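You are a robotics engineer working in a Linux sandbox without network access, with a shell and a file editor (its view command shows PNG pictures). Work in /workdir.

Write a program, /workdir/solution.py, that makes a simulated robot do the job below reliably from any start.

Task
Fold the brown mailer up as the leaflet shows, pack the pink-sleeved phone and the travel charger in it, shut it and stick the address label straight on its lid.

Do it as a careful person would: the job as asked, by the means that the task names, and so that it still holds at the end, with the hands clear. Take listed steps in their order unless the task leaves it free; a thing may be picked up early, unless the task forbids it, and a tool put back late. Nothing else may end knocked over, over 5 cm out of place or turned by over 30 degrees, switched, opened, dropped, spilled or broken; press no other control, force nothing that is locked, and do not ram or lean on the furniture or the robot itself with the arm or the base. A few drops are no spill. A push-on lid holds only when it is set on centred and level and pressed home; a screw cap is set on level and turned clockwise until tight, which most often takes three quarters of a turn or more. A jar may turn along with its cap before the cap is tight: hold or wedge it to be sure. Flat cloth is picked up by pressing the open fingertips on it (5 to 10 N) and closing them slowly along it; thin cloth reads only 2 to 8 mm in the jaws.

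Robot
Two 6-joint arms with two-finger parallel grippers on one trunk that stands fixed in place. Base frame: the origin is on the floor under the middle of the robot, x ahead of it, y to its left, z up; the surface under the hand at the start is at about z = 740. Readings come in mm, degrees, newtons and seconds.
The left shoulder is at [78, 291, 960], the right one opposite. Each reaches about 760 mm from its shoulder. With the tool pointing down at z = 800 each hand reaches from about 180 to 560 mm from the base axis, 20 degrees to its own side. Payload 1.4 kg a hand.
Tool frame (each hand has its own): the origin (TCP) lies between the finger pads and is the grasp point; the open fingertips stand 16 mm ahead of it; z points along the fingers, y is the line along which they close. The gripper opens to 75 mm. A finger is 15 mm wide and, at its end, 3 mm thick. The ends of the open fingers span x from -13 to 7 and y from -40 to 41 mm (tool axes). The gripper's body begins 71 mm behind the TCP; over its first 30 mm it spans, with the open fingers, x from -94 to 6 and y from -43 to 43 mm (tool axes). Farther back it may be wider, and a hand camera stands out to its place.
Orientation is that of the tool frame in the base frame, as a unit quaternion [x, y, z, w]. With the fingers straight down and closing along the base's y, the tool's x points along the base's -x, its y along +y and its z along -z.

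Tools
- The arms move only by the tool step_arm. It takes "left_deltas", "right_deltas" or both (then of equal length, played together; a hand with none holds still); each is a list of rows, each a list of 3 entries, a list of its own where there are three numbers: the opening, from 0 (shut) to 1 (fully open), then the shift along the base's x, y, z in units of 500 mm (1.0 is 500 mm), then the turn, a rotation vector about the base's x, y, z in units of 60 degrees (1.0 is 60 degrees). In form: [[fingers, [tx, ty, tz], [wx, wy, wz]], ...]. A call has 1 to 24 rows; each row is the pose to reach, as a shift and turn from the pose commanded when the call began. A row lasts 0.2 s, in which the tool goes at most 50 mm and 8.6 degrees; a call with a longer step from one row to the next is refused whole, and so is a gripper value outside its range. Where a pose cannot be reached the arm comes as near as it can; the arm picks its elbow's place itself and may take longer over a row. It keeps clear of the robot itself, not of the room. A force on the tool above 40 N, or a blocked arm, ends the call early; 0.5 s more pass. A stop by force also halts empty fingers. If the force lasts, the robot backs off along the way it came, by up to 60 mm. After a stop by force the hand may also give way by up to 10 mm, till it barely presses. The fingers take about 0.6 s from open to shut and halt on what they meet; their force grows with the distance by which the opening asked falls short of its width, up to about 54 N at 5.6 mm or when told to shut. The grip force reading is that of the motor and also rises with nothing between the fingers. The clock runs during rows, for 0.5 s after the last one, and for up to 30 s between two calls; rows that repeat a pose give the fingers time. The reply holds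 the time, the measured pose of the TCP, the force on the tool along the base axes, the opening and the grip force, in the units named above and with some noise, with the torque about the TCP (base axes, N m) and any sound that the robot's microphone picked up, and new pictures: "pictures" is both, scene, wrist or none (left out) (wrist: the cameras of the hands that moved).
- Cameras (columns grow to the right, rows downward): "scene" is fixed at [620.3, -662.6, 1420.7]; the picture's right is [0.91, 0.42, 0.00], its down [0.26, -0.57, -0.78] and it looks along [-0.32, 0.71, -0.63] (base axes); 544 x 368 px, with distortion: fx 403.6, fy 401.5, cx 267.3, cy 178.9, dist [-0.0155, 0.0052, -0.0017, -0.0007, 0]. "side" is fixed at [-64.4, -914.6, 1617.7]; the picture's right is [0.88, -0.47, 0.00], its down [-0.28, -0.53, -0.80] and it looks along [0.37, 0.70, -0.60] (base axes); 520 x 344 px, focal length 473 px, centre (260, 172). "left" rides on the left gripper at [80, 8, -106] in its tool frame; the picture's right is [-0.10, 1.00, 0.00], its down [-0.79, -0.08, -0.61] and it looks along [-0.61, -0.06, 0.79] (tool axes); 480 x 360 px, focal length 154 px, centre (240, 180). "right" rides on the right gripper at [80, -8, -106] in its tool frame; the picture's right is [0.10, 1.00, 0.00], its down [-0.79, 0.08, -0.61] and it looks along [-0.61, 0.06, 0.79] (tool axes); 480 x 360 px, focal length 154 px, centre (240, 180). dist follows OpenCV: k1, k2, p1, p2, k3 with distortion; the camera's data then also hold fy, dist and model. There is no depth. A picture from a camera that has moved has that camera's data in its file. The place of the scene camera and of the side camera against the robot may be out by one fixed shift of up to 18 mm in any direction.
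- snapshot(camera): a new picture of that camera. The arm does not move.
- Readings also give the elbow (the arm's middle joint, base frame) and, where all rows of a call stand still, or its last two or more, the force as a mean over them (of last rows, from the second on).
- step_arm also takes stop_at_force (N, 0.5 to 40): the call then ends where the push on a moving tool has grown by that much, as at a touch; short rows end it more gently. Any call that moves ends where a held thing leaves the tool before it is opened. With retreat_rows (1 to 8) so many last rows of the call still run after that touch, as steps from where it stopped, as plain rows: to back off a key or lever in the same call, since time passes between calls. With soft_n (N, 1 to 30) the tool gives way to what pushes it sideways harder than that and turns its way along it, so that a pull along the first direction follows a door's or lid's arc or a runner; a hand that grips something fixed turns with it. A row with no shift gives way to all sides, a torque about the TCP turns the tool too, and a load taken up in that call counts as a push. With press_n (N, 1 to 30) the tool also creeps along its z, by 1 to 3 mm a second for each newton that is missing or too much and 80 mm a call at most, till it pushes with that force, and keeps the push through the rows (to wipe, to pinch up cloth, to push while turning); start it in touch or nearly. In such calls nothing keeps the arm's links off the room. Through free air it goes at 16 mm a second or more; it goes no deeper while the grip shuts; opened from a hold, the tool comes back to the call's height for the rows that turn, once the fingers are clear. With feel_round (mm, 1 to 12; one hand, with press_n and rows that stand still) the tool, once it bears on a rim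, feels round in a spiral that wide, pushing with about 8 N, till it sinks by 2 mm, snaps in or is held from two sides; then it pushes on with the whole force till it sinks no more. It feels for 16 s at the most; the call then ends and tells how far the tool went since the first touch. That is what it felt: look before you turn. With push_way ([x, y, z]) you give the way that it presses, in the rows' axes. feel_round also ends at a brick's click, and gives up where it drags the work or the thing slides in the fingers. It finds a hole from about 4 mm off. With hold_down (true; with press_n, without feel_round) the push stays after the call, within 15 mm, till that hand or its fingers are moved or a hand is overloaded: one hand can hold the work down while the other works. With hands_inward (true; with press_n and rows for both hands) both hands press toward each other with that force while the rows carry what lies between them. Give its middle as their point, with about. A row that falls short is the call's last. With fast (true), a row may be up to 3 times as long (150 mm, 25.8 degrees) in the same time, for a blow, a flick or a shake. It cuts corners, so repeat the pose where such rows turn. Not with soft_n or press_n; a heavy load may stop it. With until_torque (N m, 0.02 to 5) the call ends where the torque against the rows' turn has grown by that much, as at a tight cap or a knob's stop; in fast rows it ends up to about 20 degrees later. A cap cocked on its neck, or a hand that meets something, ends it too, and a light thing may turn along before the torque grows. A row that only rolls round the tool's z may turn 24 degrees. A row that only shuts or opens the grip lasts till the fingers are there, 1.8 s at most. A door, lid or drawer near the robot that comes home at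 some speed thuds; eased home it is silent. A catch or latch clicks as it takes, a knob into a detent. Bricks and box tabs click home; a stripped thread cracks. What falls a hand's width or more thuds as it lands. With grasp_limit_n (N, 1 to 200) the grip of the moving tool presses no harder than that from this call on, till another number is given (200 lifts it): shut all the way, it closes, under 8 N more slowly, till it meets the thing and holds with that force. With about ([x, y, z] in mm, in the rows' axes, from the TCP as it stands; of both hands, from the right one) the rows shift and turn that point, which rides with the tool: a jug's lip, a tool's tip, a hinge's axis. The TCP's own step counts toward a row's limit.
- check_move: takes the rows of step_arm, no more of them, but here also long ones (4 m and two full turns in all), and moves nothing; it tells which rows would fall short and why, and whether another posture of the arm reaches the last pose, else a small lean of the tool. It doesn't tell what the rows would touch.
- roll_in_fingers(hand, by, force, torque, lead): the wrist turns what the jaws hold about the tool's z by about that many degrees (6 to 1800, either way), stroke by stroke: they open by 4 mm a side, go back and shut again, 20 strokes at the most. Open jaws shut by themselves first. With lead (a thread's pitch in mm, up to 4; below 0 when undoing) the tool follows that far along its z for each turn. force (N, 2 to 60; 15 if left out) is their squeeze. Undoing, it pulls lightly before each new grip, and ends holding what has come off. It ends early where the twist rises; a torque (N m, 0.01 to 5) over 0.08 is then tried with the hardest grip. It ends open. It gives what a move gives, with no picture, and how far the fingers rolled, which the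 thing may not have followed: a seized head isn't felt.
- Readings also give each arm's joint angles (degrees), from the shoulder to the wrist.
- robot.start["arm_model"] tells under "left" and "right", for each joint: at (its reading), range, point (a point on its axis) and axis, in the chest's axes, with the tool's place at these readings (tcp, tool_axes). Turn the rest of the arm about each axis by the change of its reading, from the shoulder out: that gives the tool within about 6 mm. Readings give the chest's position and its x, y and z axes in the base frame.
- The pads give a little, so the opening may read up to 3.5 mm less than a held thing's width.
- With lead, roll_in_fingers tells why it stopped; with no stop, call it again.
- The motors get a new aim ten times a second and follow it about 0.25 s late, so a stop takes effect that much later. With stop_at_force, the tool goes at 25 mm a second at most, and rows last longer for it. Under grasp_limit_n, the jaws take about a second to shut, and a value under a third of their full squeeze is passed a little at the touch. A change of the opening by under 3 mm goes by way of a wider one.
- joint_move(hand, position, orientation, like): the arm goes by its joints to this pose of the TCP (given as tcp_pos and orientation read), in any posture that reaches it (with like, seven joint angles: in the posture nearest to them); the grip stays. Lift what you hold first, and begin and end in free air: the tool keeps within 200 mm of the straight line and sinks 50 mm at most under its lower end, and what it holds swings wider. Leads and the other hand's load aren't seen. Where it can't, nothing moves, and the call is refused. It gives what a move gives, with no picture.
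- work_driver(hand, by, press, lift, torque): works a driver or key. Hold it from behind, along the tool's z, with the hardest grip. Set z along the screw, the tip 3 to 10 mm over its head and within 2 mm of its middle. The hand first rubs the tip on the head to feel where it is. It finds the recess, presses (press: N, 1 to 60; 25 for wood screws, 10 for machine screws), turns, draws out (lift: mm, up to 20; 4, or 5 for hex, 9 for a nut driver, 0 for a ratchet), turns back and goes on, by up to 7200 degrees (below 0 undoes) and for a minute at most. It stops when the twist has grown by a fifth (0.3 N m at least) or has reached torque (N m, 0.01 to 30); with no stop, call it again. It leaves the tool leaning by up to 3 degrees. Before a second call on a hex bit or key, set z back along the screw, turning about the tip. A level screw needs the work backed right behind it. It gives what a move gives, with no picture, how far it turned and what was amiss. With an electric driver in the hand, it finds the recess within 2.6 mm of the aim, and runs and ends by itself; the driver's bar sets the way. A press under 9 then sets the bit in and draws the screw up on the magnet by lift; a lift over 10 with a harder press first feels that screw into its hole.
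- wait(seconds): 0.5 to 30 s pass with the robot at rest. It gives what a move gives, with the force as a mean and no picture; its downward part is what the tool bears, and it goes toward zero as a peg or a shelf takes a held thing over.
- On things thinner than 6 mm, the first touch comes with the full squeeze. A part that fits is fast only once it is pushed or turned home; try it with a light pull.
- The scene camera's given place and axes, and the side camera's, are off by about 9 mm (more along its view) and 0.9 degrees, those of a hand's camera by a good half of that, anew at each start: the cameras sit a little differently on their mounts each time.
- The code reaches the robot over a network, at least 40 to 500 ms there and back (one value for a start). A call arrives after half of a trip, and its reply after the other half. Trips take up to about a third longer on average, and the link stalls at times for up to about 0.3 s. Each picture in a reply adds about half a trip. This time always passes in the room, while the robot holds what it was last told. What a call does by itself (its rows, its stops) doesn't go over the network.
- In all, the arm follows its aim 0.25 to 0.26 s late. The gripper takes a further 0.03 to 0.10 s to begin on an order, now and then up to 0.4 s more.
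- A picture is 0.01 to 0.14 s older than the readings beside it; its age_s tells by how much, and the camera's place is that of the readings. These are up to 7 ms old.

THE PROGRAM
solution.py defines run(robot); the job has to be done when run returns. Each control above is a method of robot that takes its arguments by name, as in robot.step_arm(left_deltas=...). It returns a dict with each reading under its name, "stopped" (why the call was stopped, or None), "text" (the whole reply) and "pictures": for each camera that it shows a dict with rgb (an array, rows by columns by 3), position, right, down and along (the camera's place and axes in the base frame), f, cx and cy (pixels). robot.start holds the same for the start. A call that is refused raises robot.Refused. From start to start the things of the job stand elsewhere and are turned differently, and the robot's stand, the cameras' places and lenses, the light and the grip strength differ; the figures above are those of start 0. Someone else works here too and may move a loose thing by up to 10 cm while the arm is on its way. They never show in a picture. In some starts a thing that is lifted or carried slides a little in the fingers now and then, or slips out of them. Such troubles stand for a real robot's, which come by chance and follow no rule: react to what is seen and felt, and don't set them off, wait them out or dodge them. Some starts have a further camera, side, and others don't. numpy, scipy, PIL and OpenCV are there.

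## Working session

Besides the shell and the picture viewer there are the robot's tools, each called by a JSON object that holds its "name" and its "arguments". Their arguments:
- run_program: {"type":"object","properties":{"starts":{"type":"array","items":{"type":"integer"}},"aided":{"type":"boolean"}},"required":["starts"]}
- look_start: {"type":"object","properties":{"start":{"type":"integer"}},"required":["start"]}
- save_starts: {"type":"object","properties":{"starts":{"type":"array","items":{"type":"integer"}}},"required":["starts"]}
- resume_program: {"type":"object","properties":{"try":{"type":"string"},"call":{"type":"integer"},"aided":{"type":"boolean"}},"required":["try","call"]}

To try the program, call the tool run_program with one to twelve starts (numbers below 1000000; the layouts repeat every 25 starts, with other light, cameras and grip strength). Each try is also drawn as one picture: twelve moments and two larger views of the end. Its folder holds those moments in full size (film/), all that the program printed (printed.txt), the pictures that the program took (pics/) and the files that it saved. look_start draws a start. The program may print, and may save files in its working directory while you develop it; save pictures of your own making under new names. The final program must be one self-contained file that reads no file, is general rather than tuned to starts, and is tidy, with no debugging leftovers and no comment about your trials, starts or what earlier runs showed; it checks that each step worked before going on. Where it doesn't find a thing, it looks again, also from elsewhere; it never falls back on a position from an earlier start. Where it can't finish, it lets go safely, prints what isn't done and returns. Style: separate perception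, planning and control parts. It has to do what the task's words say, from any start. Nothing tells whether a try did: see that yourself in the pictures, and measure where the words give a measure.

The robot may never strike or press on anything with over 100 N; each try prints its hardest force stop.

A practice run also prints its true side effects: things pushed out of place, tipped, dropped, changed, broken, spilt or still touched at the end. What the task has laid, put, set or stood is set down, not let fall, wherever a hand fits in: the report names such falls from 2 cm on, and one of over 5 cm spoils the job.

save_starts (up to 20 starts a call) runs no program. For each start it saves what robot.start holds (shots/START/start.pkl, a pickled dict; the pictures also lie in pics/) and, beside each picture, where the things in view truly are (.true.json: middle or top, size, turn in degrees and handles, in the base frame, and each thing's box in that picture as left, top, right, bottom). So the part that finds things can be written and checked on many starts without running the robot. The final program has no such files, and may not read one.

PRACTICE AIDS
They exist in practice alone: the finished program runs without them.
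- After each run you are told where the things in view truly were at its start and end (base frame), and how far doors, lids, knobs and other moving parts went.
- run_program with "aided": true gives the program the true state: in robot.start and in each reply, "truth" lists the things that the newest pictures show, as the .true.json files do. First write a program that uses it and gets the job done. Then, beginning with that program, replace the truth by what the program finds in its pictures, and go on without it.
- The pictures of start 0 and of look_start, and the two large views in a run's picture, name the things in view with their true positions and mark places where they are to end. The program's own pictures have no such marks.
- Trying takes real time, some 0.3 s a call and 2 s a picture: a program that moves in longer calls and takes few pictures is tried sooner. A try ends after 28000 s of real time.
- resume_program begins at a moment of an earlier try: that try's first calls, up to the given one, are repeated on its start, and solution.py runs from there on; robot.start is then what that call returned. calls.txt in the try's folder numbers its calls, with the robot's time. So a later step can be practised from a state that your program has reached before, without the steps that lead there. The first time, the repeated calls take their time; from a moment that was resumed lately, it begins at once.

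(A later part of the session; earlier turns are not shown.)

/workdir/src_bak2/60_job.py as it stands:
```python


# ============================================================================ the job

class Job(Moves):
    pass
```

```bash
cd /workdir; wc -l src/*; cat src/55_moves.py
```

```text
    98 src/00_head.py
   127 src/10_model.py
   405 src/20_see.py
   319 src/30_arm.py
   212 src/40_plan.py
   104 src/45_route.py
   183 src/50_bench.py
   549 src/55_moves.py
   280 src/60_job.py
    68 src/ctl0.py
    93 src/dev.py
    13 src/e1.py
    17 src/e2.py
    16 src/e3.py
    17 src/e4.py
    25 src/e5.py
    21 src/e6.py
    16 src/x1.py
    21 src/x10.py
    15 src/x11.py
    24 src/x12.py
    15 src/x13.py
    16 src/x14.py
     8 src/x15.py
     5 src/x16.py
     3 src/x17.py
    11 src/x18.py
     6 src/x19.py
    15 src/x2.py
    10 src/x20.py
    26 src/x21.py
     6 src/x22.py
     4 src/x23.py
    14 src/x24.py
    20 src/x25.py
     2 src/x26.py
    12 src/x3.py
     2 src/x30.py
     2 src/x31.py
     8 src/x32.py
     3 src/x33.py
     7 src/x34.py
     3 src/x35.py
    17 src/x4.py
    19 src/x5.py
     9 src/x6.py
    20 src/x7.py
    21 src/x8.py
    19 src/x9.py
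  2926 total


# ============================================================================ the moves

class Moves(Bench):
    """The single moves by which the hands work on the things."""

    def hold(self, side, u, v, force, turns, z=CARD):
        """Press the mailer down with the shut fingers."""
        self.travel(side, self.at(side, u, v, max(90, z + 30), *turns, gap=0), self.at(side, u, v, z + 7, *turns, step=BRISK),
                    self.at(side, u, v, z, *turns, step=SLOW, push=(0, 0, -force)))

    def lift_off(self, side, height=90.0):
        hand = self.rig[SIDE_HAND[side]]
        here = hand.pose
        self.rig.move({hand.name: [Stop(here, None, BRISK), Stop(shift(0, 0, height) @ here, None, BRISK)]})

    def shove(self, cage, places):
        """Lead the flat blank through these places between the shut fingertips of both hands."""
        seats = dict(zip(SIDE_HAND, cage))
        places = [places[0]] + [p for a, b in zip(places, places[1:])
                                for p in np.linspace(a, b, int(np.linalg.norm((b - a) * (1, 1, 3.2)) / 8) + 2)[1:]]

        def stop(side, place, out=0.0, rise=0.0, step=SLOW, push=(0, 0, 0)):
            return Stop(shift(0, 0, rise) @ seat_pose(side, place, seats[side], out), 0, step, push)

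        def caging(side, place, before):
            tip, last, other = (seat_pose(s, p, seats[s])[:3, 3] for s, p in ((side, place), (side, before), (-side, place)))
            way = unit(tip - last)
            return stop(side, place, step=30, push=1.5 * unit(other - tip) + (1.2 + 0.6 * max(0, way[0])) * way - (0, 0, 2))

        def both(stops):
            self.rig.move({name: stops(side) for side, name in SIDE_HAND.items()})

        for side in seats:
            self.travel(side, stop(side, places[0], 12, 60, FAST), stop(side, places[0], 12, 7, BRISK))
        self.rig.settle(*HANDS)
        both(lambda side: stop(side, places[0], 12, 0, 3, (0, 0, -2)))
        tell(self, 'down', *HANDS)
        both(lambda side: caging(side, places[0], places[0])._replace(step=3))
        tell(self, 'caged', *HANDS)
        both(lambda side: [caging(side, place, before) for before, place in zip(places, places[1:])])
        self.mailer.place = np.array([*places[-1][:2], wrap(places[-1][2])])
        tell(self, 'slid', *HANDS)
        for _ in range(2):
            lagging = [hand for hand in self.rig.hands.values() if hand.lag > 7]
            if lagging:
                self.rig.move({hand.name: Stop(hand.goal, 0, SLOW, hand.push + (hand.force - hand.push) * (0.4, 0.4, 0)) for hand in lagging})
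                tell(self, 'more', *HANDS)
        both(lambda side: [stop(side, places[-1], 6), stop(side, places[-1], 8, 50, BRISK)])

    def scoop(self, side, edge, angle, push, lift, turns, finger):
        """Lift a flat flap by pressing a finger's pad against its edge; it stays part of the way up."""
        hand = self.rig[SIDE_HAND[side]]

        def stop(fold, out, rise=0.0, **more):
            return self.at(side, *edge.point(fold, out, -rise), *turns(fold), gap=2 * abs(finger), finger=finger, **more)

        def bearing(fold, share, step):
            return stop(fold, -0.5, -0.5, step=step, push=edge.force(fold, push, lift * share))

        self.travel(side, stop(0, 7, 50), stop(0, 7, 6, step=BRISK))
        self.rig.settle(hand.name)
        self.rig.move({hand.name: stop(0, 7, -0.5, step=3, push=(0, 0, -3))})
        self.rig.move({hand.name: [stop(0, -0.5, -0.5, step=2.5, push=edge.force(0, 3, -2.5)),
                                   stop(0, -0.5, -0.5, step=4, push=edge.force(0, push, -2.5))]})
        tell(self, 'edge', hand.name)
        self.rig.move({hand.name: [bearing(a, min(1, a / 8), 4) for a in np.linspace(1, angle, 24)]})
        tell(self, 'lifted', hand.name)
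        if hand.lag > 14:
            self.lift_off(side, 30)
            return False
        rest = rest_angle(angle)
        self.rig.move({hand.name: [bearing(a, (a - rest) / (angle - rest), BRISK) for a in sweep(angle, rest)]
                       + [stop(rest, 0, step=BRISK), stop(rest, 15, step=BRISK)]})
        return True

    def crank(self, side, wall, angle):
        """Take a raised ear between the fingers and turn its wall up by it."""
        name, sense = SIDE_HAND[side], 1 if wall == "back" else -1
        ear, lean = (wall + "_ear", 1), 40
        x, first = (-20, -14) if wall == "back" else (30, 14)
        rim, grip = Swing(ear, x, 52, ear), Swing(ear, x, 38, wall, {ear: 90 - lean})
        axis, v = np.array([sind(lean), 0, cosd(lean)]), grip.point(0)[1]

        def stop(point, gap, fold=0, step=SLOW, push=(0, 0, 0)):
            turns = turns_of(rx(sense * fold) @ ry(lean) @ rx(first))
            return self.at(side, *point, *turns, gap=gap, finger=max(gap, CARD) / 2, step=step, push=push)

        self.rig.move({name: [stop((158, v, 30), 24, step=FAST), stop((155, v, 6), 24, step=BRISK), stop((139, v, 6), 24)]
                       + [stop(rim.point(a) - depth * axis, 24, push=rim.force(a, 0.5, lift))
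                          for a, depth, lift in ((22, 11, 0.5), (35, 12, 1.2), (48, 14, 1.2))]})
        tell(self, 'in', name)
        self.rig.move({name: [stop(grip.point(0), 0)] * 2})
        tell(self, 'pinch', name)
        self.rig.move({name: [stop(grip.point(a), 0, a, 8) for a in sweep(0, angle, 6)]})
        tell(self, 'crank', name)
        rest = rest_angle(angle)
        self.rig.move({name: [stop(grip.point(a), 0, a, BRISK) for a in sweep(angle, rest)]
                       + [stop(grip.point(rest), 24, rest, 3), stop(grip.point(rest, 25, 12), 24, rest, 10)]})

    def flatten(self, side, wall, fold):
        """Press back down the ear by which a wall was raised."""
        ear, sense = (wall + "_ear", 1), 1 if wall == "back" else -1
        spot = Swing(ear, -sense * 14, 42, ear, {wall: fold})

        def stop(fold, above, push=0.0, step=BRISK):
            return self.at(side, *spot.point(fold, 0, -CARD - above), 0, 10, 15, gap=0, step=step, push=(0, 0, -push))

        self.rig.move({SIDE_HAND[side]: [stop(30, 25, step=FAST), stop(26, 0), stop(12, 0, 1.5, SLOW), stop(-3, 0, 3, SLOW),
                                         stop(-3, 0, 3), stop(10, 10), stop(10, 50, step=FAST)]})

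    def push_round(self, side, contact, start, end, force, limit, inward=0.0):
        """Push a raised flap on round its crease with the shut fingers, then let it spring back.

        contact(angle) gives the edge that the fingers reach past, by how much, and the hand's turns.
        The force follows what the flap needs, up to the limit. Returns the angle reached.
        """
        hand = self.rig[SIDE_HAND[side]]

        def stop(fold, push=0.0, step=10):
            edge, depth, turns = contact(fold)
            frame, point = edge.frame(fold), edge.behind(fold, turns, depth)
            way, axis = frame[:3, 2], -stance(1, 0, 0, 0, *turns)[:3, 2]
            grip = -inward * max(0, way @ axis) * unit(axis - way * (way @ axis))
            return self.at(side, *point, *turns, gap=0, step=step, push=push * (way + grip))

        grid = np.arange(start - 10, 186.0)
        track = np.array([stop(a).pose[:3, 3] for a in grid])
        aim = reached = start
        for _ in range(20):
            last, aim = aim, min(end, max(aim, reached + (18 if reached < 100 else 12)))
            self.rig.move({hand.name: [stop(a, force * min(1, (a - start) / (8 + 0.8 * start)))
                                       for a in sweep(last, aim, 7)[1 if aim > last else 0:]]})
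            gaps = np.linalg.norm(track - hand.place, axis=1)
            reached = grid[gaps.argmin()]
            lag = (hand.goal[:3, 3] - hand.place) @ unit(stop(aim, 1).push)
            tell(self, 'round %.0f/%.0f ff %.1f lag %.0f' % (reached, aim, force, lag), hand.name)
            if gaps.min() > 22 or lag < -22:
                raise Trouble("the finger left its way round the crease")
            if reached >= end - 3 or (force >= limit and (aim - reached > 6 or aim == last)):
                break
            force = min(limit, force * (1 + np.clip((aim - reached) / 40, -0.2, 0.4 if reached > 130 else 0.2)))
        rest = rest_angle(reached)
        self.rig.move({hand.name: [stop(a, force * max(0, (a - rest) / (reached - rest)) ** 2, BRISK)
                                   for a in sweep(reached, rest - 8)]})
        return reached

    def tip_up(self, side, wall, angle, rest):
        """Start the flat front or back wall on its way by one of its ears."""
        ear = (wall + "_ear", 1)
        edge = Swing(ear, 24 if wall == "front" else -24, 52, ear)
        if self.mailer.folds[ear[0], side] < 12 and not any(
                self.scoop(side, edge, 36, 7, 1.3, lambda a: (0, 5, 8), 22) for _ in range(3)):
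            raise Trouble(f"the ear of the {wall} wall slips off the finger")
        self.crank(side, wall, angle)
        self.flatten(side, wall, rest)
        self.mailer.folds.update({wall: rest, (ear[0], side): 0})

    def raise_front(self, side):
        """Fold the front wall so far over that it springs back upright, while the other hand holds the base."""
        name, folds = SIDE_HAND[side], self.mailer.folds
        edge, turns = Swing("front", -48, WALL, "front"), (90, 35, -25)

        def behind(fold, depth, clear=0.0, step=8, push=0.0):
            return self.at(side, *edge.behind(fold, turns, depth, clear), *turns, gap=0, step=step, push=(0, push, 0))

        self.hold(-side, 70, 25, 25, (90, 35, -5))
        if folds["front"] < 9:
            self.tip_up(side, "front", 42, 15)
        self.travel(side, self.at(side, 48, -135, 60, *turns, gap=0))
        if folds["front"] < 22:
            u, v, z = edge.behind(13, turns, 10)
            self.rig.move({name: [self.at(side, u, v - 10, z, *turns, step=BRISK), behind(13, 10, 0, SLOW, 2)]})
            self.push_round(side, lambda a: (edge, 10, turns), 13, 52, 4.3, 5, 1.5)
            folds["front"] = 24
        start = folds["front"] - 2
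        self.rig.move({name: [behind(start, 10, 8), behind(start, 18, 6), behind(start, 18)]})
        self.push_round(side, lambda a: (edge, np.interp(a, (70, 110), (18, 8)), turns), start, 158, 5, 16, 1.0)
        folds.update({"front": 85, ("front_ear", -1): -20, ("front_ear", 1): -20})
        self.lift_off(side)
        self.park(side)
        self.lift_off(-side)

    def raise_back(self, side):
        """Fold the back wall, first by the edge of a wing and then by its own, till it springs back upright."""
        name, folds = SIDE_HAND[side], self.mailer.folds
        wing, wing_turns = Swing(("wing", 1), -78, 48, "back"), (0, 10, 55)
        wall, wall_turns = Swing("back", 78, 47, "back"), (0, -12, 55)
        holding = False
        if folds["back"] < 30:
            self.hold(-side, 50, 10, 25, (90, 35, 0))
            holding = True
        if folds["back"] < 12:
            self.tip_up(side, "back", 60, 24)
        if folds["back"] < 55:
            u, v, z = wing.behind(max(14, folds["back"] - 10), wing_turns, 14, 4)
            self.travel(side, self.at(side, 175, v - 30, z + 30, *wing_turns, gap=0),
                        self.at(side, 155, v, z, *wing_turns, step=BRISK), self.at(side, u, v, z, *wing_turns, step=10))
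        if holding:
            self.push_round(side, lambda a: (wing, 14, wing_turns), 14, 80, 2.2, 3)
            folds["back"] = 40
            self.lift_off(-side)
        self.hold(-side, 150, 20, 28, (0, 10, 25))
        if folds["back"] < 55:
            self.push_round(side, lambda a: (wing, 14, wing_turns), folds["back"] - 6, 130, 1.8, 3)
            self.rig.move({name: self.at(side, *wing.behind(55, wing_turns, -10), *wing_turns, step=BRISK)})
            folds["back"] = 66
        u, v, z = wall.behind(55, wall_turns, 0)
        self.travel(side, self.at(side, 140, v + 15, z + 25, *wall_turns, gap=0, step=BRISK), self.at(side, u, v, z, *wall_turns, step=10))
        self.push_round(side, lambda a: (wall, 0, wall_turns), 60, 156, 4.5, 16)
        self.rig.move({name: self.at(side, 150, 95, 90, *wall_turns, step=BRISK)})
        folds.update({"back": 85, ("back_ear", -1): -7, ("back_ear", 1): -7})
        self.park(side)
        self.lift_off(-side)

    def carry(self, side, place):
        """Take the raised front wall between the fingers and slide the mailer to a new place."""
        hand, grip = self.rig[SIDE_HAND[side]], Swing("front", -45, WALL - 12, "front")

        def stop(fold, gap, step):
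            return self.at(side, *grip.point(fold, 0, -CARD / 2), 90, 15, 0, gap=gap, step=step)

        fold = self.mailer.folds["front"]
        self.park(-side, y=side * max(side * place[1], side * self.mailer.place[1]))
        self.travel(side, raised(stop(fold, 30, FAST), 45), stop(fold, 30, BRISK))
        self.rig.move({hand.name: [stop(88, 0, SLOW)] * 2})
        tell(self, 'pinch', hand.name)
        start, stops = self.mailer.place.copy(), []
        for share in np.linspace(0, 1, 6)[1:]:
            self.mailer.place[:] = start + share * (np.array(place) - start)
            stops.append(stop(88, 0, 10))
        self.rig.move({hand.name: stops})
        tell(self, 'carried', hand.name)
        lag = (hand.goal[:3, 3] - hand.place) * (1, 1, 0)
        if np.linalg.norm(lag) > 4:
            self.rig.move({hand.name: Stop(shift(*lag) @ hand.goal, 0, SLOW)})
        self.let_go(side, 30, 50)

    def fold_ear(self, side, wall, angle=168):
        """Push an ear round with the shut fingers, so far that it springs back to a right angle."""
        ear, folds = (wall + "_ear", 1), {wall: 89}
        start = self.mailer.folds[ear[0], side]
        edge, depth = (Swing(ear, 46, 39, ear, folds), 20) if wall == "front" else (Swing(ear, -42, 42, ear, folds), 18)

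        def stop(fold, push=0.0, step=10, depth=depth, clear=0.0):
            turns = (90, np.interp(fold, (60, 120), (25, 33)), 0) if wall == "front" else (-30, 45, np.interp(fold, (60, 120), (48, 25)))
            return self.at(side, *edge.behind(fold, turns, depth, clear), *turns, gap=0, step=step,
< truncated lines 300-333 >
...)

    def roll_side(self, side):
        """Raise a side flap and roll its inner panel over the ears, till the wall stands between the fingers."""
        name, pitch, roll, x = SIDE_HAND[side], 28, 30, 25
        folds = [self.mailer.folds[crease, side] for crease in SIDE_CREASES]
        edge, turns = Swing(("inner", 1), x, INNER + 2.5, ("outer", 1)), (0, pitch, roll)

        def under(fold, push=0.0, step=10, depth=None, clear=0.0):
            gap, depth = np.interp(fold, (25, 80), (0, OPEN)), depth or np.interp(fold, (20, 80), (20, 24))
            return self.at(side, *edge.behind(fold, turns, depth, clear), *turns, gap=gap, finger=-gap / 2, step=step,
                           push=edge.force(fold, push * np.interp(fold, (20, 70), (0.8, 0)), push))

        def over(total, push, inward=0.0):
            spot = inner_spot(x, np.interp(total, (90, 120), (38, 45)), side_folds(total))
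            return self.at(side, *spot.point(90, 0, 1), 0, np.interp(total, (90, 185), (pitch, 24)), roll, gap=OPEN,
                           finger=-OPEN / 2 - 1.5, step=8, push=spot.force(90, 0, push) - (inward, 0, 0))

        def astride(folds, inward=0.0, down=0.0, spare=0.0, step=6):
            total, tip = sum(folds), inner_spot(x, 45, folds).point(folds[0])
            lean = np.interp(total, (185, 225, 255), (roll, 0, -3))
            gap = min(OPEN, span_to_wall(tip, folds[0], lean) + spare + np.interp(total, (185, 225), (8, 0)))
            return self.at(side, *tip, 0, np.interp(total, (185, 215), (24, 18)), lean, gap=gap, finger=-gap / 2, step=step,
                           push=(-inward, 0, -down))

        self.hold(-side, 48, -22, 25 if folds[0] < 35 else 15, (90, 24, -3))
        if folds[2] > 20:
            self.travel(side, backed(astride(folds, spare=OPEN, step=FAST), 45), astride(folds, 0, 0.5, OPEN, BRISK))
            self.rig.move({name: [astride((outer, *folds[1:]), 1.4, 1.0, OPEN) for outer in sweep(folds[0], 90)]})
            tell(self, 'again', name)
        else:
            rim = Swing(("inner", 1), 3, INNER, ("outer", 1))
            if folds[0] < 10 and not any(self.scoop(side, rim, 46, 4, 1.3, lambda a: (0, 12 + a / 4, 8), 22) for _ in range(3)):
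                raise Trouble("the side flap slips off the finger")
            rest = rest_angle(40)
            self.travel(side, raised(under(rest - 3, 0, FAST, -5, 12), 15), under(rest - 3, 0, BRISK, clear=8), under(rest - 3))
            self.rig.move({name: [under(a, 1.3 * min(1, (a - rest) / 12)) for a in sweep(rest, 84, 8)]})
            tell(self, 'up', name)
            self.rig.move({name: [over(t, 1.5, 0.2) for t in (95, 110, 125)]})
            tell(self, 'over', name)
            self.rig.move({name: [over(t, 1.6, 0.4) for t in (140, 155, 170, 185)]})
            tell(self, 'level', name)
        holder = self.rig[SIDE_HAND[-side]]
        self.rig.move({holder.name: Stop(holder.goal, None, BRISK, (0, 0, -5))})
        totals = [total for total in (195, 205, 215, 225, 235, 245, 252) if total > 90 + sum(folds[1:])]
        self.rig.move({name: [astride(side_folds(t), 0.5, np.interp(t, (195, 225, 252), (1.8, 1.2, 0))) for t in totals]})
        tell(self, 'near', name)
        if self.rig[name].lag > 22:
            raise Trouble("the side wall does not stand between the fingers")

    def lock_side(self, side):
        """Squeeze the rolled side wall, then draw the fingers down it as they ease, which sets its tabs in their slots."""
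        name = SIDE_HAND[side]

        def pinch(gap, z, step=SLOW):
            return self.at(side, EAR_U, -18, z, 0, 19, -1, gap=gap, step=step)

        self.rig.heard = ""
        for _ in range(2):
            self.rig.move({name: [pinch(14, 24, 8)] + [pinch(4, 24)] * 2})
            tell(self, 'squeezed', name)
            self.rig.move({name: [pinch(7, 11, BRISK)] + [pinch(*pair) for pair in np.linspace((7, 11), (12, 4), 20)]})
            tell(self, 'eased', name)
            self.rig.move({name: [pinch(22, 4)] * 2})
            tell(self, 'open', name)
            if "click" in self.rig.heard:
                break
            self.rig.move({name: pinch(22, 24, 10)})
        self.let_go(side, 26, 70)
        self.mailer.folds.update({(crease, side): 90 for crease in SIDE_CREASES})
        self.park(side)
        self.lift_off(-side)

    def press_home(self, side):
        """Press on the top of a side wall, so that its tabs go all the way into their slots."""
        hand = self.rig[SIDE_HAND[side]]

        def stop(above, force=0.0, step=SLOW):
            return self.at(side, HALF_U - 2, -8, WALL + CARD + above, 90, 5, -5, gap=0, step=step, push=(0, 0, -force))

        self.travel(side, stop(35, 0, FAST), stop(9, 0, BRISK))
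        self.rig.settle(hand.name)
        self.rig.move({hand.name: stop(0, 5, 4)})
        tell(self, 'p5', hand.name)
        if hand.place[2] > hand.goal[2, 3] - 4:
            self.rig.move({hand.name: [stop(0, 18, 10)] * 2})
            tell(self, 'p18', hand.name)
        self.rig.move({hand.name: [stop(0, 0, BRISK), stop(45, 0, BRISK)]})

    def fold_wing(self, side, angle=168):
        """Push a wing round with the shut fingers, so far that it springs back to a right angle."""
        name, wing = SIDE_HAND[side], ("wing", 1)
        spot = Swing(wing, -66, 38, wing, {"back": 89})

        def stop(fold, push=0.0, step=10, out=0.0, clear=0.0):
            heading = np.interp(fold, (0, 50, 165), (92, 88, 20))
            flank = FINGER * abs(cosd(fold + heading - 90))
            return self.at(side, *spot.point(fold, out, flank + clear), heading, 60, 0, gap=0, step=step,
                           push=spot.force(fold, 0, push))

        self.clamp(-side, "back", 5)
        self.travel(side, stop(0, 0, FAST, 40, 12), stop(0, 0, BRISK, 0, 12), stop(0, 0, BRISK))
        tell(self, 'behind', name)
        for lo, hi in ((0, 40), (40, 90), (90, 140), (140, angle)):
            self.rig.move({name: [stop(a, 2.8 * min(1, a / 10)) for a in sweep(lo, hi)]})
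            tell(self, 'wing%d' % hi, name)
        rest = rest_angle(angle)
        self.rig.move({name: [stop(a, 2.8 * max(0, (a - rest) / (angle - rest)), BRISK) for a in sweep(angle, rest - 10, 15)]
                       + [stop(rest - 10, 0, FAST, 0, 35)]})
        self.mailer.folds["wing", side] = rest
        self.park(side)
        self.let_go(-side, 60)

    def crank_tuck(self, side, angle=78):
        """Take the tuck flap between the fingers and turn it forward."""
        name = SIDE_HAND[side]
        self.clamp(side, "back", 5)

        def stop(fold):
            grip = Swing("tuck", 68, TUCK - 14, "tuck", {"back": np.interp(fold, (0, 20), (89, 86))})
            turns = turns_of(rx(fold - np.interp(fold, (0, 20), (0, 3))) @ rz(90) @ rx(52))
            return self.at(side, *grip.point(fold, 0, -CARD / 2), *turns, gap=0, step=10, push=(0, 0, -1))

        self.rig.move({name: [stop(a) for a in sweep(0, angle)]})
        tell(self, 'tuck', name)
        self.mailer.folds.update(back=86, lid=0, tuck=angle)

    def shut_lid(self, side):
        """Take the tuck flap over from the other hand, lead it inside the front wall and press the lid shut.

        This side's fingertip bears on the flap; the other hand joins in on the lid.
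        """
        name, other = SIDE_HAND[side], SIDE_HAND[-side]
        first = self.mailer.folds["tuck"]

        def back(lid):
            return np.interp(lid, (0, 16), (86, 90))

        def on_tuck(lid, tuck, share, lid_share=None, clear=0.0, step=8):
            spot = Swing("tuck", 18, TUCK_SPOT, "tuck", {"back": back(lid), "lid": lid})
            slope = back(lid) + lid + tuck - 180
            lean = np.interp(slope, (-14, 75), (5, 55))
            turns = turns_of(rx(lean) @ rz(90) @ rx(np.interp(lean, (0, 55), (20, 10))))
            force = tuck_force(lid, tuck, lid_share or 0, share) * (0, lid_share is not None, 1)
            return self.at(side, *spot.point(tuck, 0, clear + 1), *turns, gap=0, step=step, push=spot.frame(tuck)[:3, :3] @ force)

        def on_lid(lid, push, clear=0.0, step=8):
            spot = Swing("lid", 4, 38, "lid", {"back": back(lid)})
            return self.at(-side, *spot.point(lid, 0, 2.5 + clear), 90, 22, 0, gap=0, step=step, push=spot.force(lid, 0, push))

        self.travel(side, on_tuck(0, first, 0, clear=28, step=FAST), on_tuck(0, first, 0, clear=5, step=BRISK))
        self.rig.settle(name)
        self.rig.move({name: on_tuck(0, first, 0.65, 0.35, step=SLOW)})
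        tell(self, 'on', name)
        self.let_go(-side, 28)
        self.rig.move({name: [on_tuck(lid, tuck, 1, 1) for lid, tuck in ((3, 84), (7, 90), (16, 96), (26, 98), (36, 99), (44, 100))]})
        tell(self, 'half', name)
        self.mailer.folds.update(back=90, lid=44, tuck=100)
        self.travel(-side, on_lid(44, 0, 35, FAST), on_lid(44, 0, 5, BRISK), on_lid(44, 2.5, 0, SLOW))
        tell(self, 'both', name, other)
        self.rig.move({name: [on_tuck(46, 108, 1), on_tuck(48, 115, 1)], other: [on_lid(46, 4.5), on_lid(48, 6)]})
        tell(self, 'bent', name, other)
        for lids in ((52, 56), (60, 63), (66, 68)):
            self.rig.move({name: [on_tuck(lid, 113, 0.8) for lid in lids], other: [on_lid(lid, 5.5) for lid in lids]})
            tell(self, 'in%d' % lids[1], name, other)
        self.rig.move({name: [on_tuck(68, 100, 0), backed(on_tuck(68, 100, 0, step=BRISK), 35)]})
        tell(self, 'off', name, other, pic=name)
        self.rig.move({other: [on_lid(lid, 8) for lid in sweep(68, 88)]})
        tell(self, 'down', other)
        self.rig.move({other: [on_lid(92, 14)] * 2})
        tell(self, 'home', other)
        self.rig.move({other: [on_lid(90, 0, 0, BRISK), on_lid(90, 0, 40, BRISK)]})
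        self.mailer.folds.update(lid=90, tuck=90)

    def pick(self, thing, grasp):
        """Take the phone or the charger with the left hand and lift it a little."""
        hand = self.rig["left"]

        def stop(rise, gap=None, step=BRISK):
            return Stop(shift(0, 0, rise) @ thing.pose @ grasp, gap, step)

        self.rig.move({hand.name: stop(24, OPEN)})
        self.rig.settle(hand.name)
        self.rig.move({hand.name: [stop(0, None, SLOW)] + [stop(0, 0)] * 3})
        tell(self, 'grip', 'left')
        self.rig.move({hand.name: stop(30)}, carrying=True)
        if abs(hand.gap - thing.kind.size[1]) > 6:
            raise Trouble(f"the {thing.kind.name} is not in the fingers")

    def put(self, thing, grasp, height):
        """Bring the held thing over from this height and set it down."""
        hand = self.rig["left"]

        def stop(rise, step, force=0.0):
            return Stop(shift(0, 0, rise) @ thing.pose @ grasp, None, step, (0, 0, -force))

        self.rig.move({hand.name: raised(Stop(hand.goal, None, BRISK), max(0, TABLE_Z + height - hand.goal[2, 3]))}, carrying=True)
        self.travel(-1, stop(height - thing.foot - grasp[2, 3], 25), carrying=True)
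        self.rig.settle(hand.name)
        self.rig.move({hand.name: stop(10, 8)}, carrying=True)
        tell(self, 'low', 'left')
        self.rig.move({hand.name: stop(0, 3, 2)}, carrying=True)
        tell(self, 'set', 'left')
        here = Stop(hand.pose, None, SLOW)
        self.rig.move({hand.name: [here] + [here._replace(gap=thing.kind.size[1] + 6)] * 3
                       + [raised(here, 25), raised(here._replace(step=BRISK), max(50, height - thing.foot))]})

    def peel_label(self, label, turns):
        """Pinch the label's free end, from below and above, and draw it off the feeder."""
        def stop(v, z, gap, step=2):
            return Stop(label.pose @ label_stance(v, z, gap, *turns), gap, step)

        self.rig.move({"right": stop(-41, -9, 50, BRISK)})
        self.rig.settle("right")
        self.rig.move({"right": [stop(-34, -11, 50), stop(-29, -8, 50), stop(-26, -2, 50), stop(-23, 4, 50), stop(-20, 9, 40)]})
        self.rig.move({"right": [stop(-20, 9, gap, SLOW) for gap in (32, 24, 16, 8, 0, 0)]})
        tell(self, 'shut', 'right')
        self.rig.move({"right": [stop(-20, 25, 0, 4), stop(-12, 50, 0, 4), stop(0, 85, 0, SLOW)]})

    def lay_label(self, turns, u=LABEL_U, v=0.0):
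        """Let the label's far end touch the lid, roll the rest down, pin it with the other hand and slide out."""
        lean, free = 52, 62

        def stop(along, z, gap=0, step=3):
            return Stop(self.mailer.pose @ shift(u, v, LID_TOP) @ label_stance(along, z, gap, lean, *turns), gap, step)

        def pin(z, step, force=0.0):
            return self.at(-1, -LABEL_U, 26, LID_TOP + z, 90, 25, 0, gap=0, step=step, push=(0, 0, -force))

        self.travel(1, stop(-10, 74, 0, 20), stop(40 - free * sind(lean), free * cosd(lean) + 6, 0, SLOW))
        self.rig.settle("right")
        self.rig.move({"right": [stop(40 - free * cosd(a), free * sind(a)) for a in (38, 30, 22, 14, 9)] + [stop(-20, 6)]})
        tell(self, 'laid', 'right')
        self.travel(-1, pin(30, FAST), pin(5, BRISK), pin(0, SLOW, 5))
        self.rig.move({"right": [stop(-20, 6, gap, SLOW) for gap in (5, 10, 16, 22)]})
        self.rig.move({"right": [stop(-48, 6, 22), stop(-70, 30, 22, 10)]})
        self.park(1)
        self.lift_off(-1, 25)

    def wipe_label(self, u, v):
        """Stroke the label down with the shut fingers, lane by lane, while the other hand holds the mailer."""
        def stop(lane, along, rise=0.0, force=0.0, drag=0.0, step=8):
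            return self.at(1, u + lane, v + along, LID_TOP + rise, 0, 20, 15, gap=0, step=step, push=(0, -drag, -force))

        self.hold(-1, 74, 0, 12, (0, 10, 22), LID_TOP)
        self.travel(1, stop(0, 34, 30, step=FAST))
        for lane in (0, -24, 20):
            self.rig.move({"right": [stop(lane, 34, 8), stop(lane, 34, -1, 3.5, step=4), stop(lane, 24, -1, 3.5, 2), stop(lane, -34, -1, 3.5, 2)]})
            tell(self, 'wiped', 'right')
            self.rig.move({"right": [stop(lane, -34), stop(lane, -34, 10)]})
        self.park(1)
        self.lift_off(-1, 40)

    def swing_box(self, place):
        """Turn the shut mailer to the left between two fingertips, one at its front and one at its back."""
        start = self.mailer.place.copy()

        def stop(side, share, clear=0.0, z=40.0, step=SLOW, force=0.0):
            frame = on_table(*(start + share * (place - start)))
            return Stop(frame @ stance(side, 80, -side * (HALF_V + 7 + clear), z, 90, 14), 0, step, frame[:3, 1] * side * force)

        for side in SIDE_HAND:
            self.travel(side, stop(side, 0, 12, 100, FAST), stop(side, 0, 12, step=BRISK))
        self.rig.move({name: [stop(side, 0)] + [stop(side, share, step=8, force=1.8) for share in np.linspace(0.1, 1, 10)]
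                       for side, name in SIDE_HAND.items()})
        tell(self, 'swung', *HANDS)
        self.rig.move({name: [stop(side, 1, 12), stop(side, 1, 12, 100, BRISK)] for side, name in SIDE_HAND.items()})
        self.mailer.place = place
```

```bash
cd /workdir; cat src/60_job.py
```

```text
# ============================================================================ the job

def angles(crease, *values):
    return [{crease: angle} for angle in values]


class Job(Moves):
    """The steps of the job. Each acts, looks whether it worked, and tries again if not."""

    def attempt(self, name, step):
        """Run a step; after trouble, leave the hands clear and say what went wrong."""
        try:
            step(self)
            return True
        except Trouble as trouble:
            print(f"could not {name}: {trouble}")
            self.back_off()
            if self.table:
                with suppress(Trouble):
                    self.inspect()
            return False

    @contextmanager
    def trying(self):
        """Guards a move that may be tried again: after trouble the hands are drawn clear."""
        try:
            yield
        except Trouble as trouble:
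            print(f"trying again: {trouble}")
            self.back_off()

    def achieve(self, station, act, choices, done, tries=4):
        """Bring the mailer to a station and act on it till the pictures show that it is done."""
        for _ in range(tries):
            if done(self.mailer.folds):
                break
            self.bring(station)
            with self.trying():
                act()
            self.inspect(*choices)
        if not done(self.mailer.folds):
            raise Trouble(f"the card did not stay folded in {tries} tries")

    def bring(self, station):
        """Slide the mailer to a station: in a cage while it is flat, later by its front wall."""
        goal = np.array(stations(self.table, self.feeder)[station], float)
        for attempt in range(9):
            place, flat = self.mailer.place, self.mailer.folds["front"] < 60
            leniency = 1 + 0.15 * attempt
            if np.linalg.norm(goal[:2] - place[:2]) < 10 * leniency and abs(wrap(goal[2] - place[2])) < 3.5 * leniency:
                return
            with self.trying():
                if flat:
                    self.slide(goal)
                else:
                    self.carry(-1 if goal[1] + place[1] > 150 else 1, goal)
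            self.inspect()
        raise Trouble("the mailer does not follow the hands")

    def slide(self, goal):
        slide = Slide(self.table, self.mailer.place, goal)
        self.make_room(slide)
        cage, places = slide.first_stroke()
        print('   slide', cage, len(places), len(slide.places), places[-1:]) #dev
        if len(places) < 2:
            raise Trouble("the hands reach no two opposite corners of the blank")
        self.shove(cage, places)

    def make_room(self, slide):
        """Put the phone and the charger aside if they lie where the blank is going to be."""
        places = stations(self.table, self.feeder)

        def needed(margin):
            return (slide.swept(margin) | footprint(Mailer(places["sides"]).outlines(), margin + 18)
                    | footprint(Mailer(places["back"]).outlines() + Mailer(places["ears"]).outlines(), margin + 4))

        for kind in (PHONE, CHARGER):
            if np.any(needed(10) & (paint([self.things[kind].outline()]) > 0)):
                self.put_aside(kind, needed(24))

    def put_aside(self, kind, taken):
        other = self.things[CHARGER if kind is PHONE else PHONE]
        places = parking_places(self.table, taken | footprint([other.outline()], 16), self.things[kind])
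        if not self.transfer(kind, [Thing(kind, np.add(place, (0, 0, end))) for place in places[:4] for end in (0, 180)], LEANS, 50):
            raise Trouble(f"the left hand does not reach the {kind.name}")

    def transfer(self, kind, goals, leans, height):
        """Move the phone or the charger to the first of these places that the left hand can take it to."""
        for _ in range(6):
            thing = self.things[kind]
            options = ((grasp, goal) for grasp in grasps(kind, leans) if self.can_grasp(thing, grasp)
                       for goal in goals if self.can_grasp(goal, grasp))
            grasp, goal = next(options, (None, None))
            if grasp is None:
                return False
            try:
                self.park(1)
                self.travel(-1, Stop(shift(0, 0, 70 + 2 * min(thing.foot, 10)) @ thing.pose @ grasp, OPEN))
                if self.look_again(kind):
                    self.pick(self.things[kind], grasp)
                    self.put(goal, grasp, height)
                    self.things[kind] = goal
                    self.look_again(kind)
                    return True
            except Trouble as trouble:
                print(f"trying again: {trouble}")
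                if isinstance(trouble, OutOfReach):
                    self.barred.append(self.rig["left"].goal)
                self.recover(kind, grasp)
                if self.packed(kind):
                    return True
        raise Trouble(f"the {kind.name} could not be moved")

    def can_grasp(self, thing, grasp):
        pose = thing.pose @ grasp
        barred = any(np.linalg.norm(difference(pose, other) * (1, 1, 0, 2, 2, 2)) < 16 for other in self.barred)
        return not barred and self.leeway(-1, [shift(0, 0, z) @ pose for z in (0, 70)]) > 5

    def look_again(self, kind):
        """Find a thing anew from where the hand for it is; tells whether it lies about where it was thought to."""
        view, thing = self.rig.look("right" if kind is LABEL else "left"), self.things[kind]
        fit = Fit([view], thing, (8, 8, 6), reaches=(10, 6, 3, 3))
        print('   again', kind.name, fit.model.place - thing.place, fit.inliers, round(fit.share, 2), round(fit.found, 2)) #dev
        if fit.inliers > 40 and fit.share > (0.6 if self.packed(kind) else 0.8) and shows(view, fit.model):
            self.things[kind] = fit.model
            return True
        self.locate(kind, [view])
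        return False

    def locate(self, kind, views=()):
        """Find a thing on the table, or else in the open mailer."""
        try:
            self.search(kind, views)
        except Trouble:
            if kind is LABEL or self.mailer.folds["outer", 1] < 80:
                raise
            self.inspect()
            self.travel(-1, self.at(-1, 0, 0, CARRY_HEIGHT, 90, 5, gap=OPEN))
            view = self.rig.look("left")
            fit = find_thing(view, kind, self.foot_in_mailer(kind))
            if not fit:
                raise
            self.things[kind] = fit.model

    def recover(self, kind, grasp):
        """After trouble with the phone or the charger: put it back if it is still held, and look for it."""
        if abs(self.rig["left"].gap - kind.size[1]) < 4:
            with suppress(Trouble):
                self.put(self.things[kind], grasp, CARRY_HEIGHT)
        self.back_off()
        self.locate(kind)

    def fold_front(self):
        self.achieve("front", lambda: self.raise_front(1),
                     [angles("front", 0, 15, 26, 40, 55, 70, 85), angles(("front_ear", 1), -28, -14, 0, 20, 35)],
                     lambda folds: folds["front"] > 68)

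    def fold_back(self):
        self.achieve("back", lambda: self.raise_back(1),
                     [angles("back", 0, 12, 24, 40, 52, 66, 76, 85), angles(("back_ear", 1), -7, 20, 35)],
                     lambda folds: folds["back"] > 74)

    def fold_ears(self):
        for wall, side in (("front", -1), ("front", 1), ("back", 1), ("back", -1)):
            ear = (wall + "_ear", side)
            self.achieve("ears", lambda: self.fold_ear(side, wall), [angles(ear, *range(-25, 96, 15))],
                         lambda folds: folds[ear] > 68)

    def fold_sides(self):
        for side in (-1, 1):
            creases = [(name, side) for name in SIDE_CREASES]
            states = [dict(zip(creases, folds)) for folds in ((0, 0, 0), (20, 0, 0), (45, 0, 0), (50, 45, 10), (52, 48, 38),
                                                              (52, 46, 64), (15, 48, 64), (90, 90, 90))]

            def roll():
                self.roll_side(side)
                self.lock_side(side)

            self.achieve("sides", roll, [states], lambda folds: folds["outer", side] > 80)
            if self.rig.heard.count("click") < 2:
                self.press_home(side)

    def packed(self, kind):
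        """Whether a thing lies in the mailer and leaves room for the wings and the tuck flap."""
        corners = apply(inv(self.mailer.pose), self.things[kind].outline())
        return bool(np.all(np.abs(corners[:, :2]) < (WING_U - 5, HALF_V - 7)))

    def foot_in_mailer(self, kind):
        return CARD + PHONE.size[2] * (kind is CHARGER and self.packed(PHONE))

    def pack(self):
        """Lay the phone in the middle of the mailer and the charger on it."""
        for kind in (PHONE, CHARGER):
            for _ in range(4):
                if self.packed(kind):
                    break
                self.bring("packing")
                place = (*apply(self.mailer.pose, (0, -1, 0))[:2], self.mailer.place[2])
                goals = [Thing(kind, np.add(place, (0, 0, end)), self.foot_in_mailer(kind)) for end in (0, 180)]
                if not self.transfer(kind, goals, LEANS[:1], CARRY_HEIGHT):
                    self.put_aside(kind, footprint(self.mailer.outlines(), 40))
                self.inspect()
                print('   packed', kind.name, apply(inv(self.mailer.pose), self.things[kind].pose[:3, 3]), wrap(self.things[kind].place[2] - self.mailer.place[2], 180)) #dev
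            if not self.packed(kind):
                raise Trouble(f"the {kind.name} does not lie in the mailer")

    def fold_wings(self):
        for side in (1, -1):
            self.achieve("lid", lambda: self.fold_wing(side), [angles(("wing", side), 0, 25, 50, 70, 92)],
                         lambda folds: folds["wing", side] > 75)

    def shut(self):
        def close():
            self.crank_tuck(1)
            self.shut_lid(-1)

        states = [{"back": back, "lid": lid, "tuck": tuck} for back, lid, tuck in
                  ((85, 0, 0), (85, 0, 38), (88, 22, 50), (89, 35, 55), (90, 51, 47), (90, 70, 90), (90, 90, 90))]
        self.achieve("lid", close, [states], lambda folds: folds["lid"] > 82)

    def take_label(self):
        """Draw the label off the feeder; returns the turns of the hand that holds it."""
        def reach(turns):
            return self.leeway(1, [label.pose @ label_stance(v, z, 50, *turns) for v, z in ((-58, 40), (-41, -9), (0, 85))])

        for _ in range(4):
            label = self.search(LABEL)
            turns = next((turns for turns in LABEL_TURNS if reach(turns) > 7), max(LABEL_TURNS, key=reach))
            print('   label turns', turns, reach(turns)) #dev
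            for _ in range(3):
                if turns[1] < 0 and self.mailer.place[2] < -68:
                    self.swing_box(np.array([404.0, 20, -62]))
                    self.inspect()
            self.travel(1, Stop(label.pose @ label_stance(-58, 40, 50, *turns), 50))
            if self.look_again(LABEL):
                self.peel_label(self.things[LABEL], turns)
                if not shows(self.rig.look("right"), self.things[LABEL]):
                    return turns
        raise Trouble("the label does not come off the feeder")

    def label_on_lid(self):
        """The label's place in the mailer's frame (u, v and its turn), or None if it is not on the lid."""
        views = self.inspect()
        label = Thing(LABEL, (*apply(self.mailer.pose, (LABEL_U, 0, 0))[:2], self.mailer.place[2]), LID_TOP - 2)
        fit = Fit(views, label, (12, 12, 8), reaches=(12, 7, 4, 3))
        place = (*apply(inv(self.mailer.pose), fit.model.pose[:3, 3])[:2], wrap(fit.model.place[2] - self.mailer.place[2]))
        print('   label on lid', np.array(place), fit.inliers, fit.share) #dev
        return place if fit.inliers > 40 else None

    def place_label(self):
        for _ in range(2):
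            with self.trying():
                self.lay_label(self.take_label()[1:])
            if self.label_on_lid():
                return
        raise Trouble("the label is not on the lid")

    def press_label(self):
        place = self.label_on_lid()
        if place:
            self.wipe_label(*place[:2])
            place = self.label_on_lid()
        if not place or abs(place[2]) > 10:
            raise Trouble("the label does not sit straight on the lid")

    STEPS = [("find the things", Bench.survey), ("fold up the front wall", fold_front), ("fold up the back wall", fold_back),
             ("fold in the ears", fold_ears), ("fold the side walls", fold_sides), ("pack the phone and the charger", pack),
             ("fold the lid's wings", fold_wings), ("shut the lid", shut), ("lay the label on the lid", place_label),
             ("press the label down", press_label)]


def run(robot):
    job = Job(robot)
    for number, (name, step) in enumerate(Job.STEPS):
        if not any(job.attempt(name, step) for _ in range(2)):
            print("Not done: " + "; ".join(name for name, _ in Job.STEPS[number:]) + ".")
            return
    print("The mailer is folded, packed, shut and labelled.")
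```

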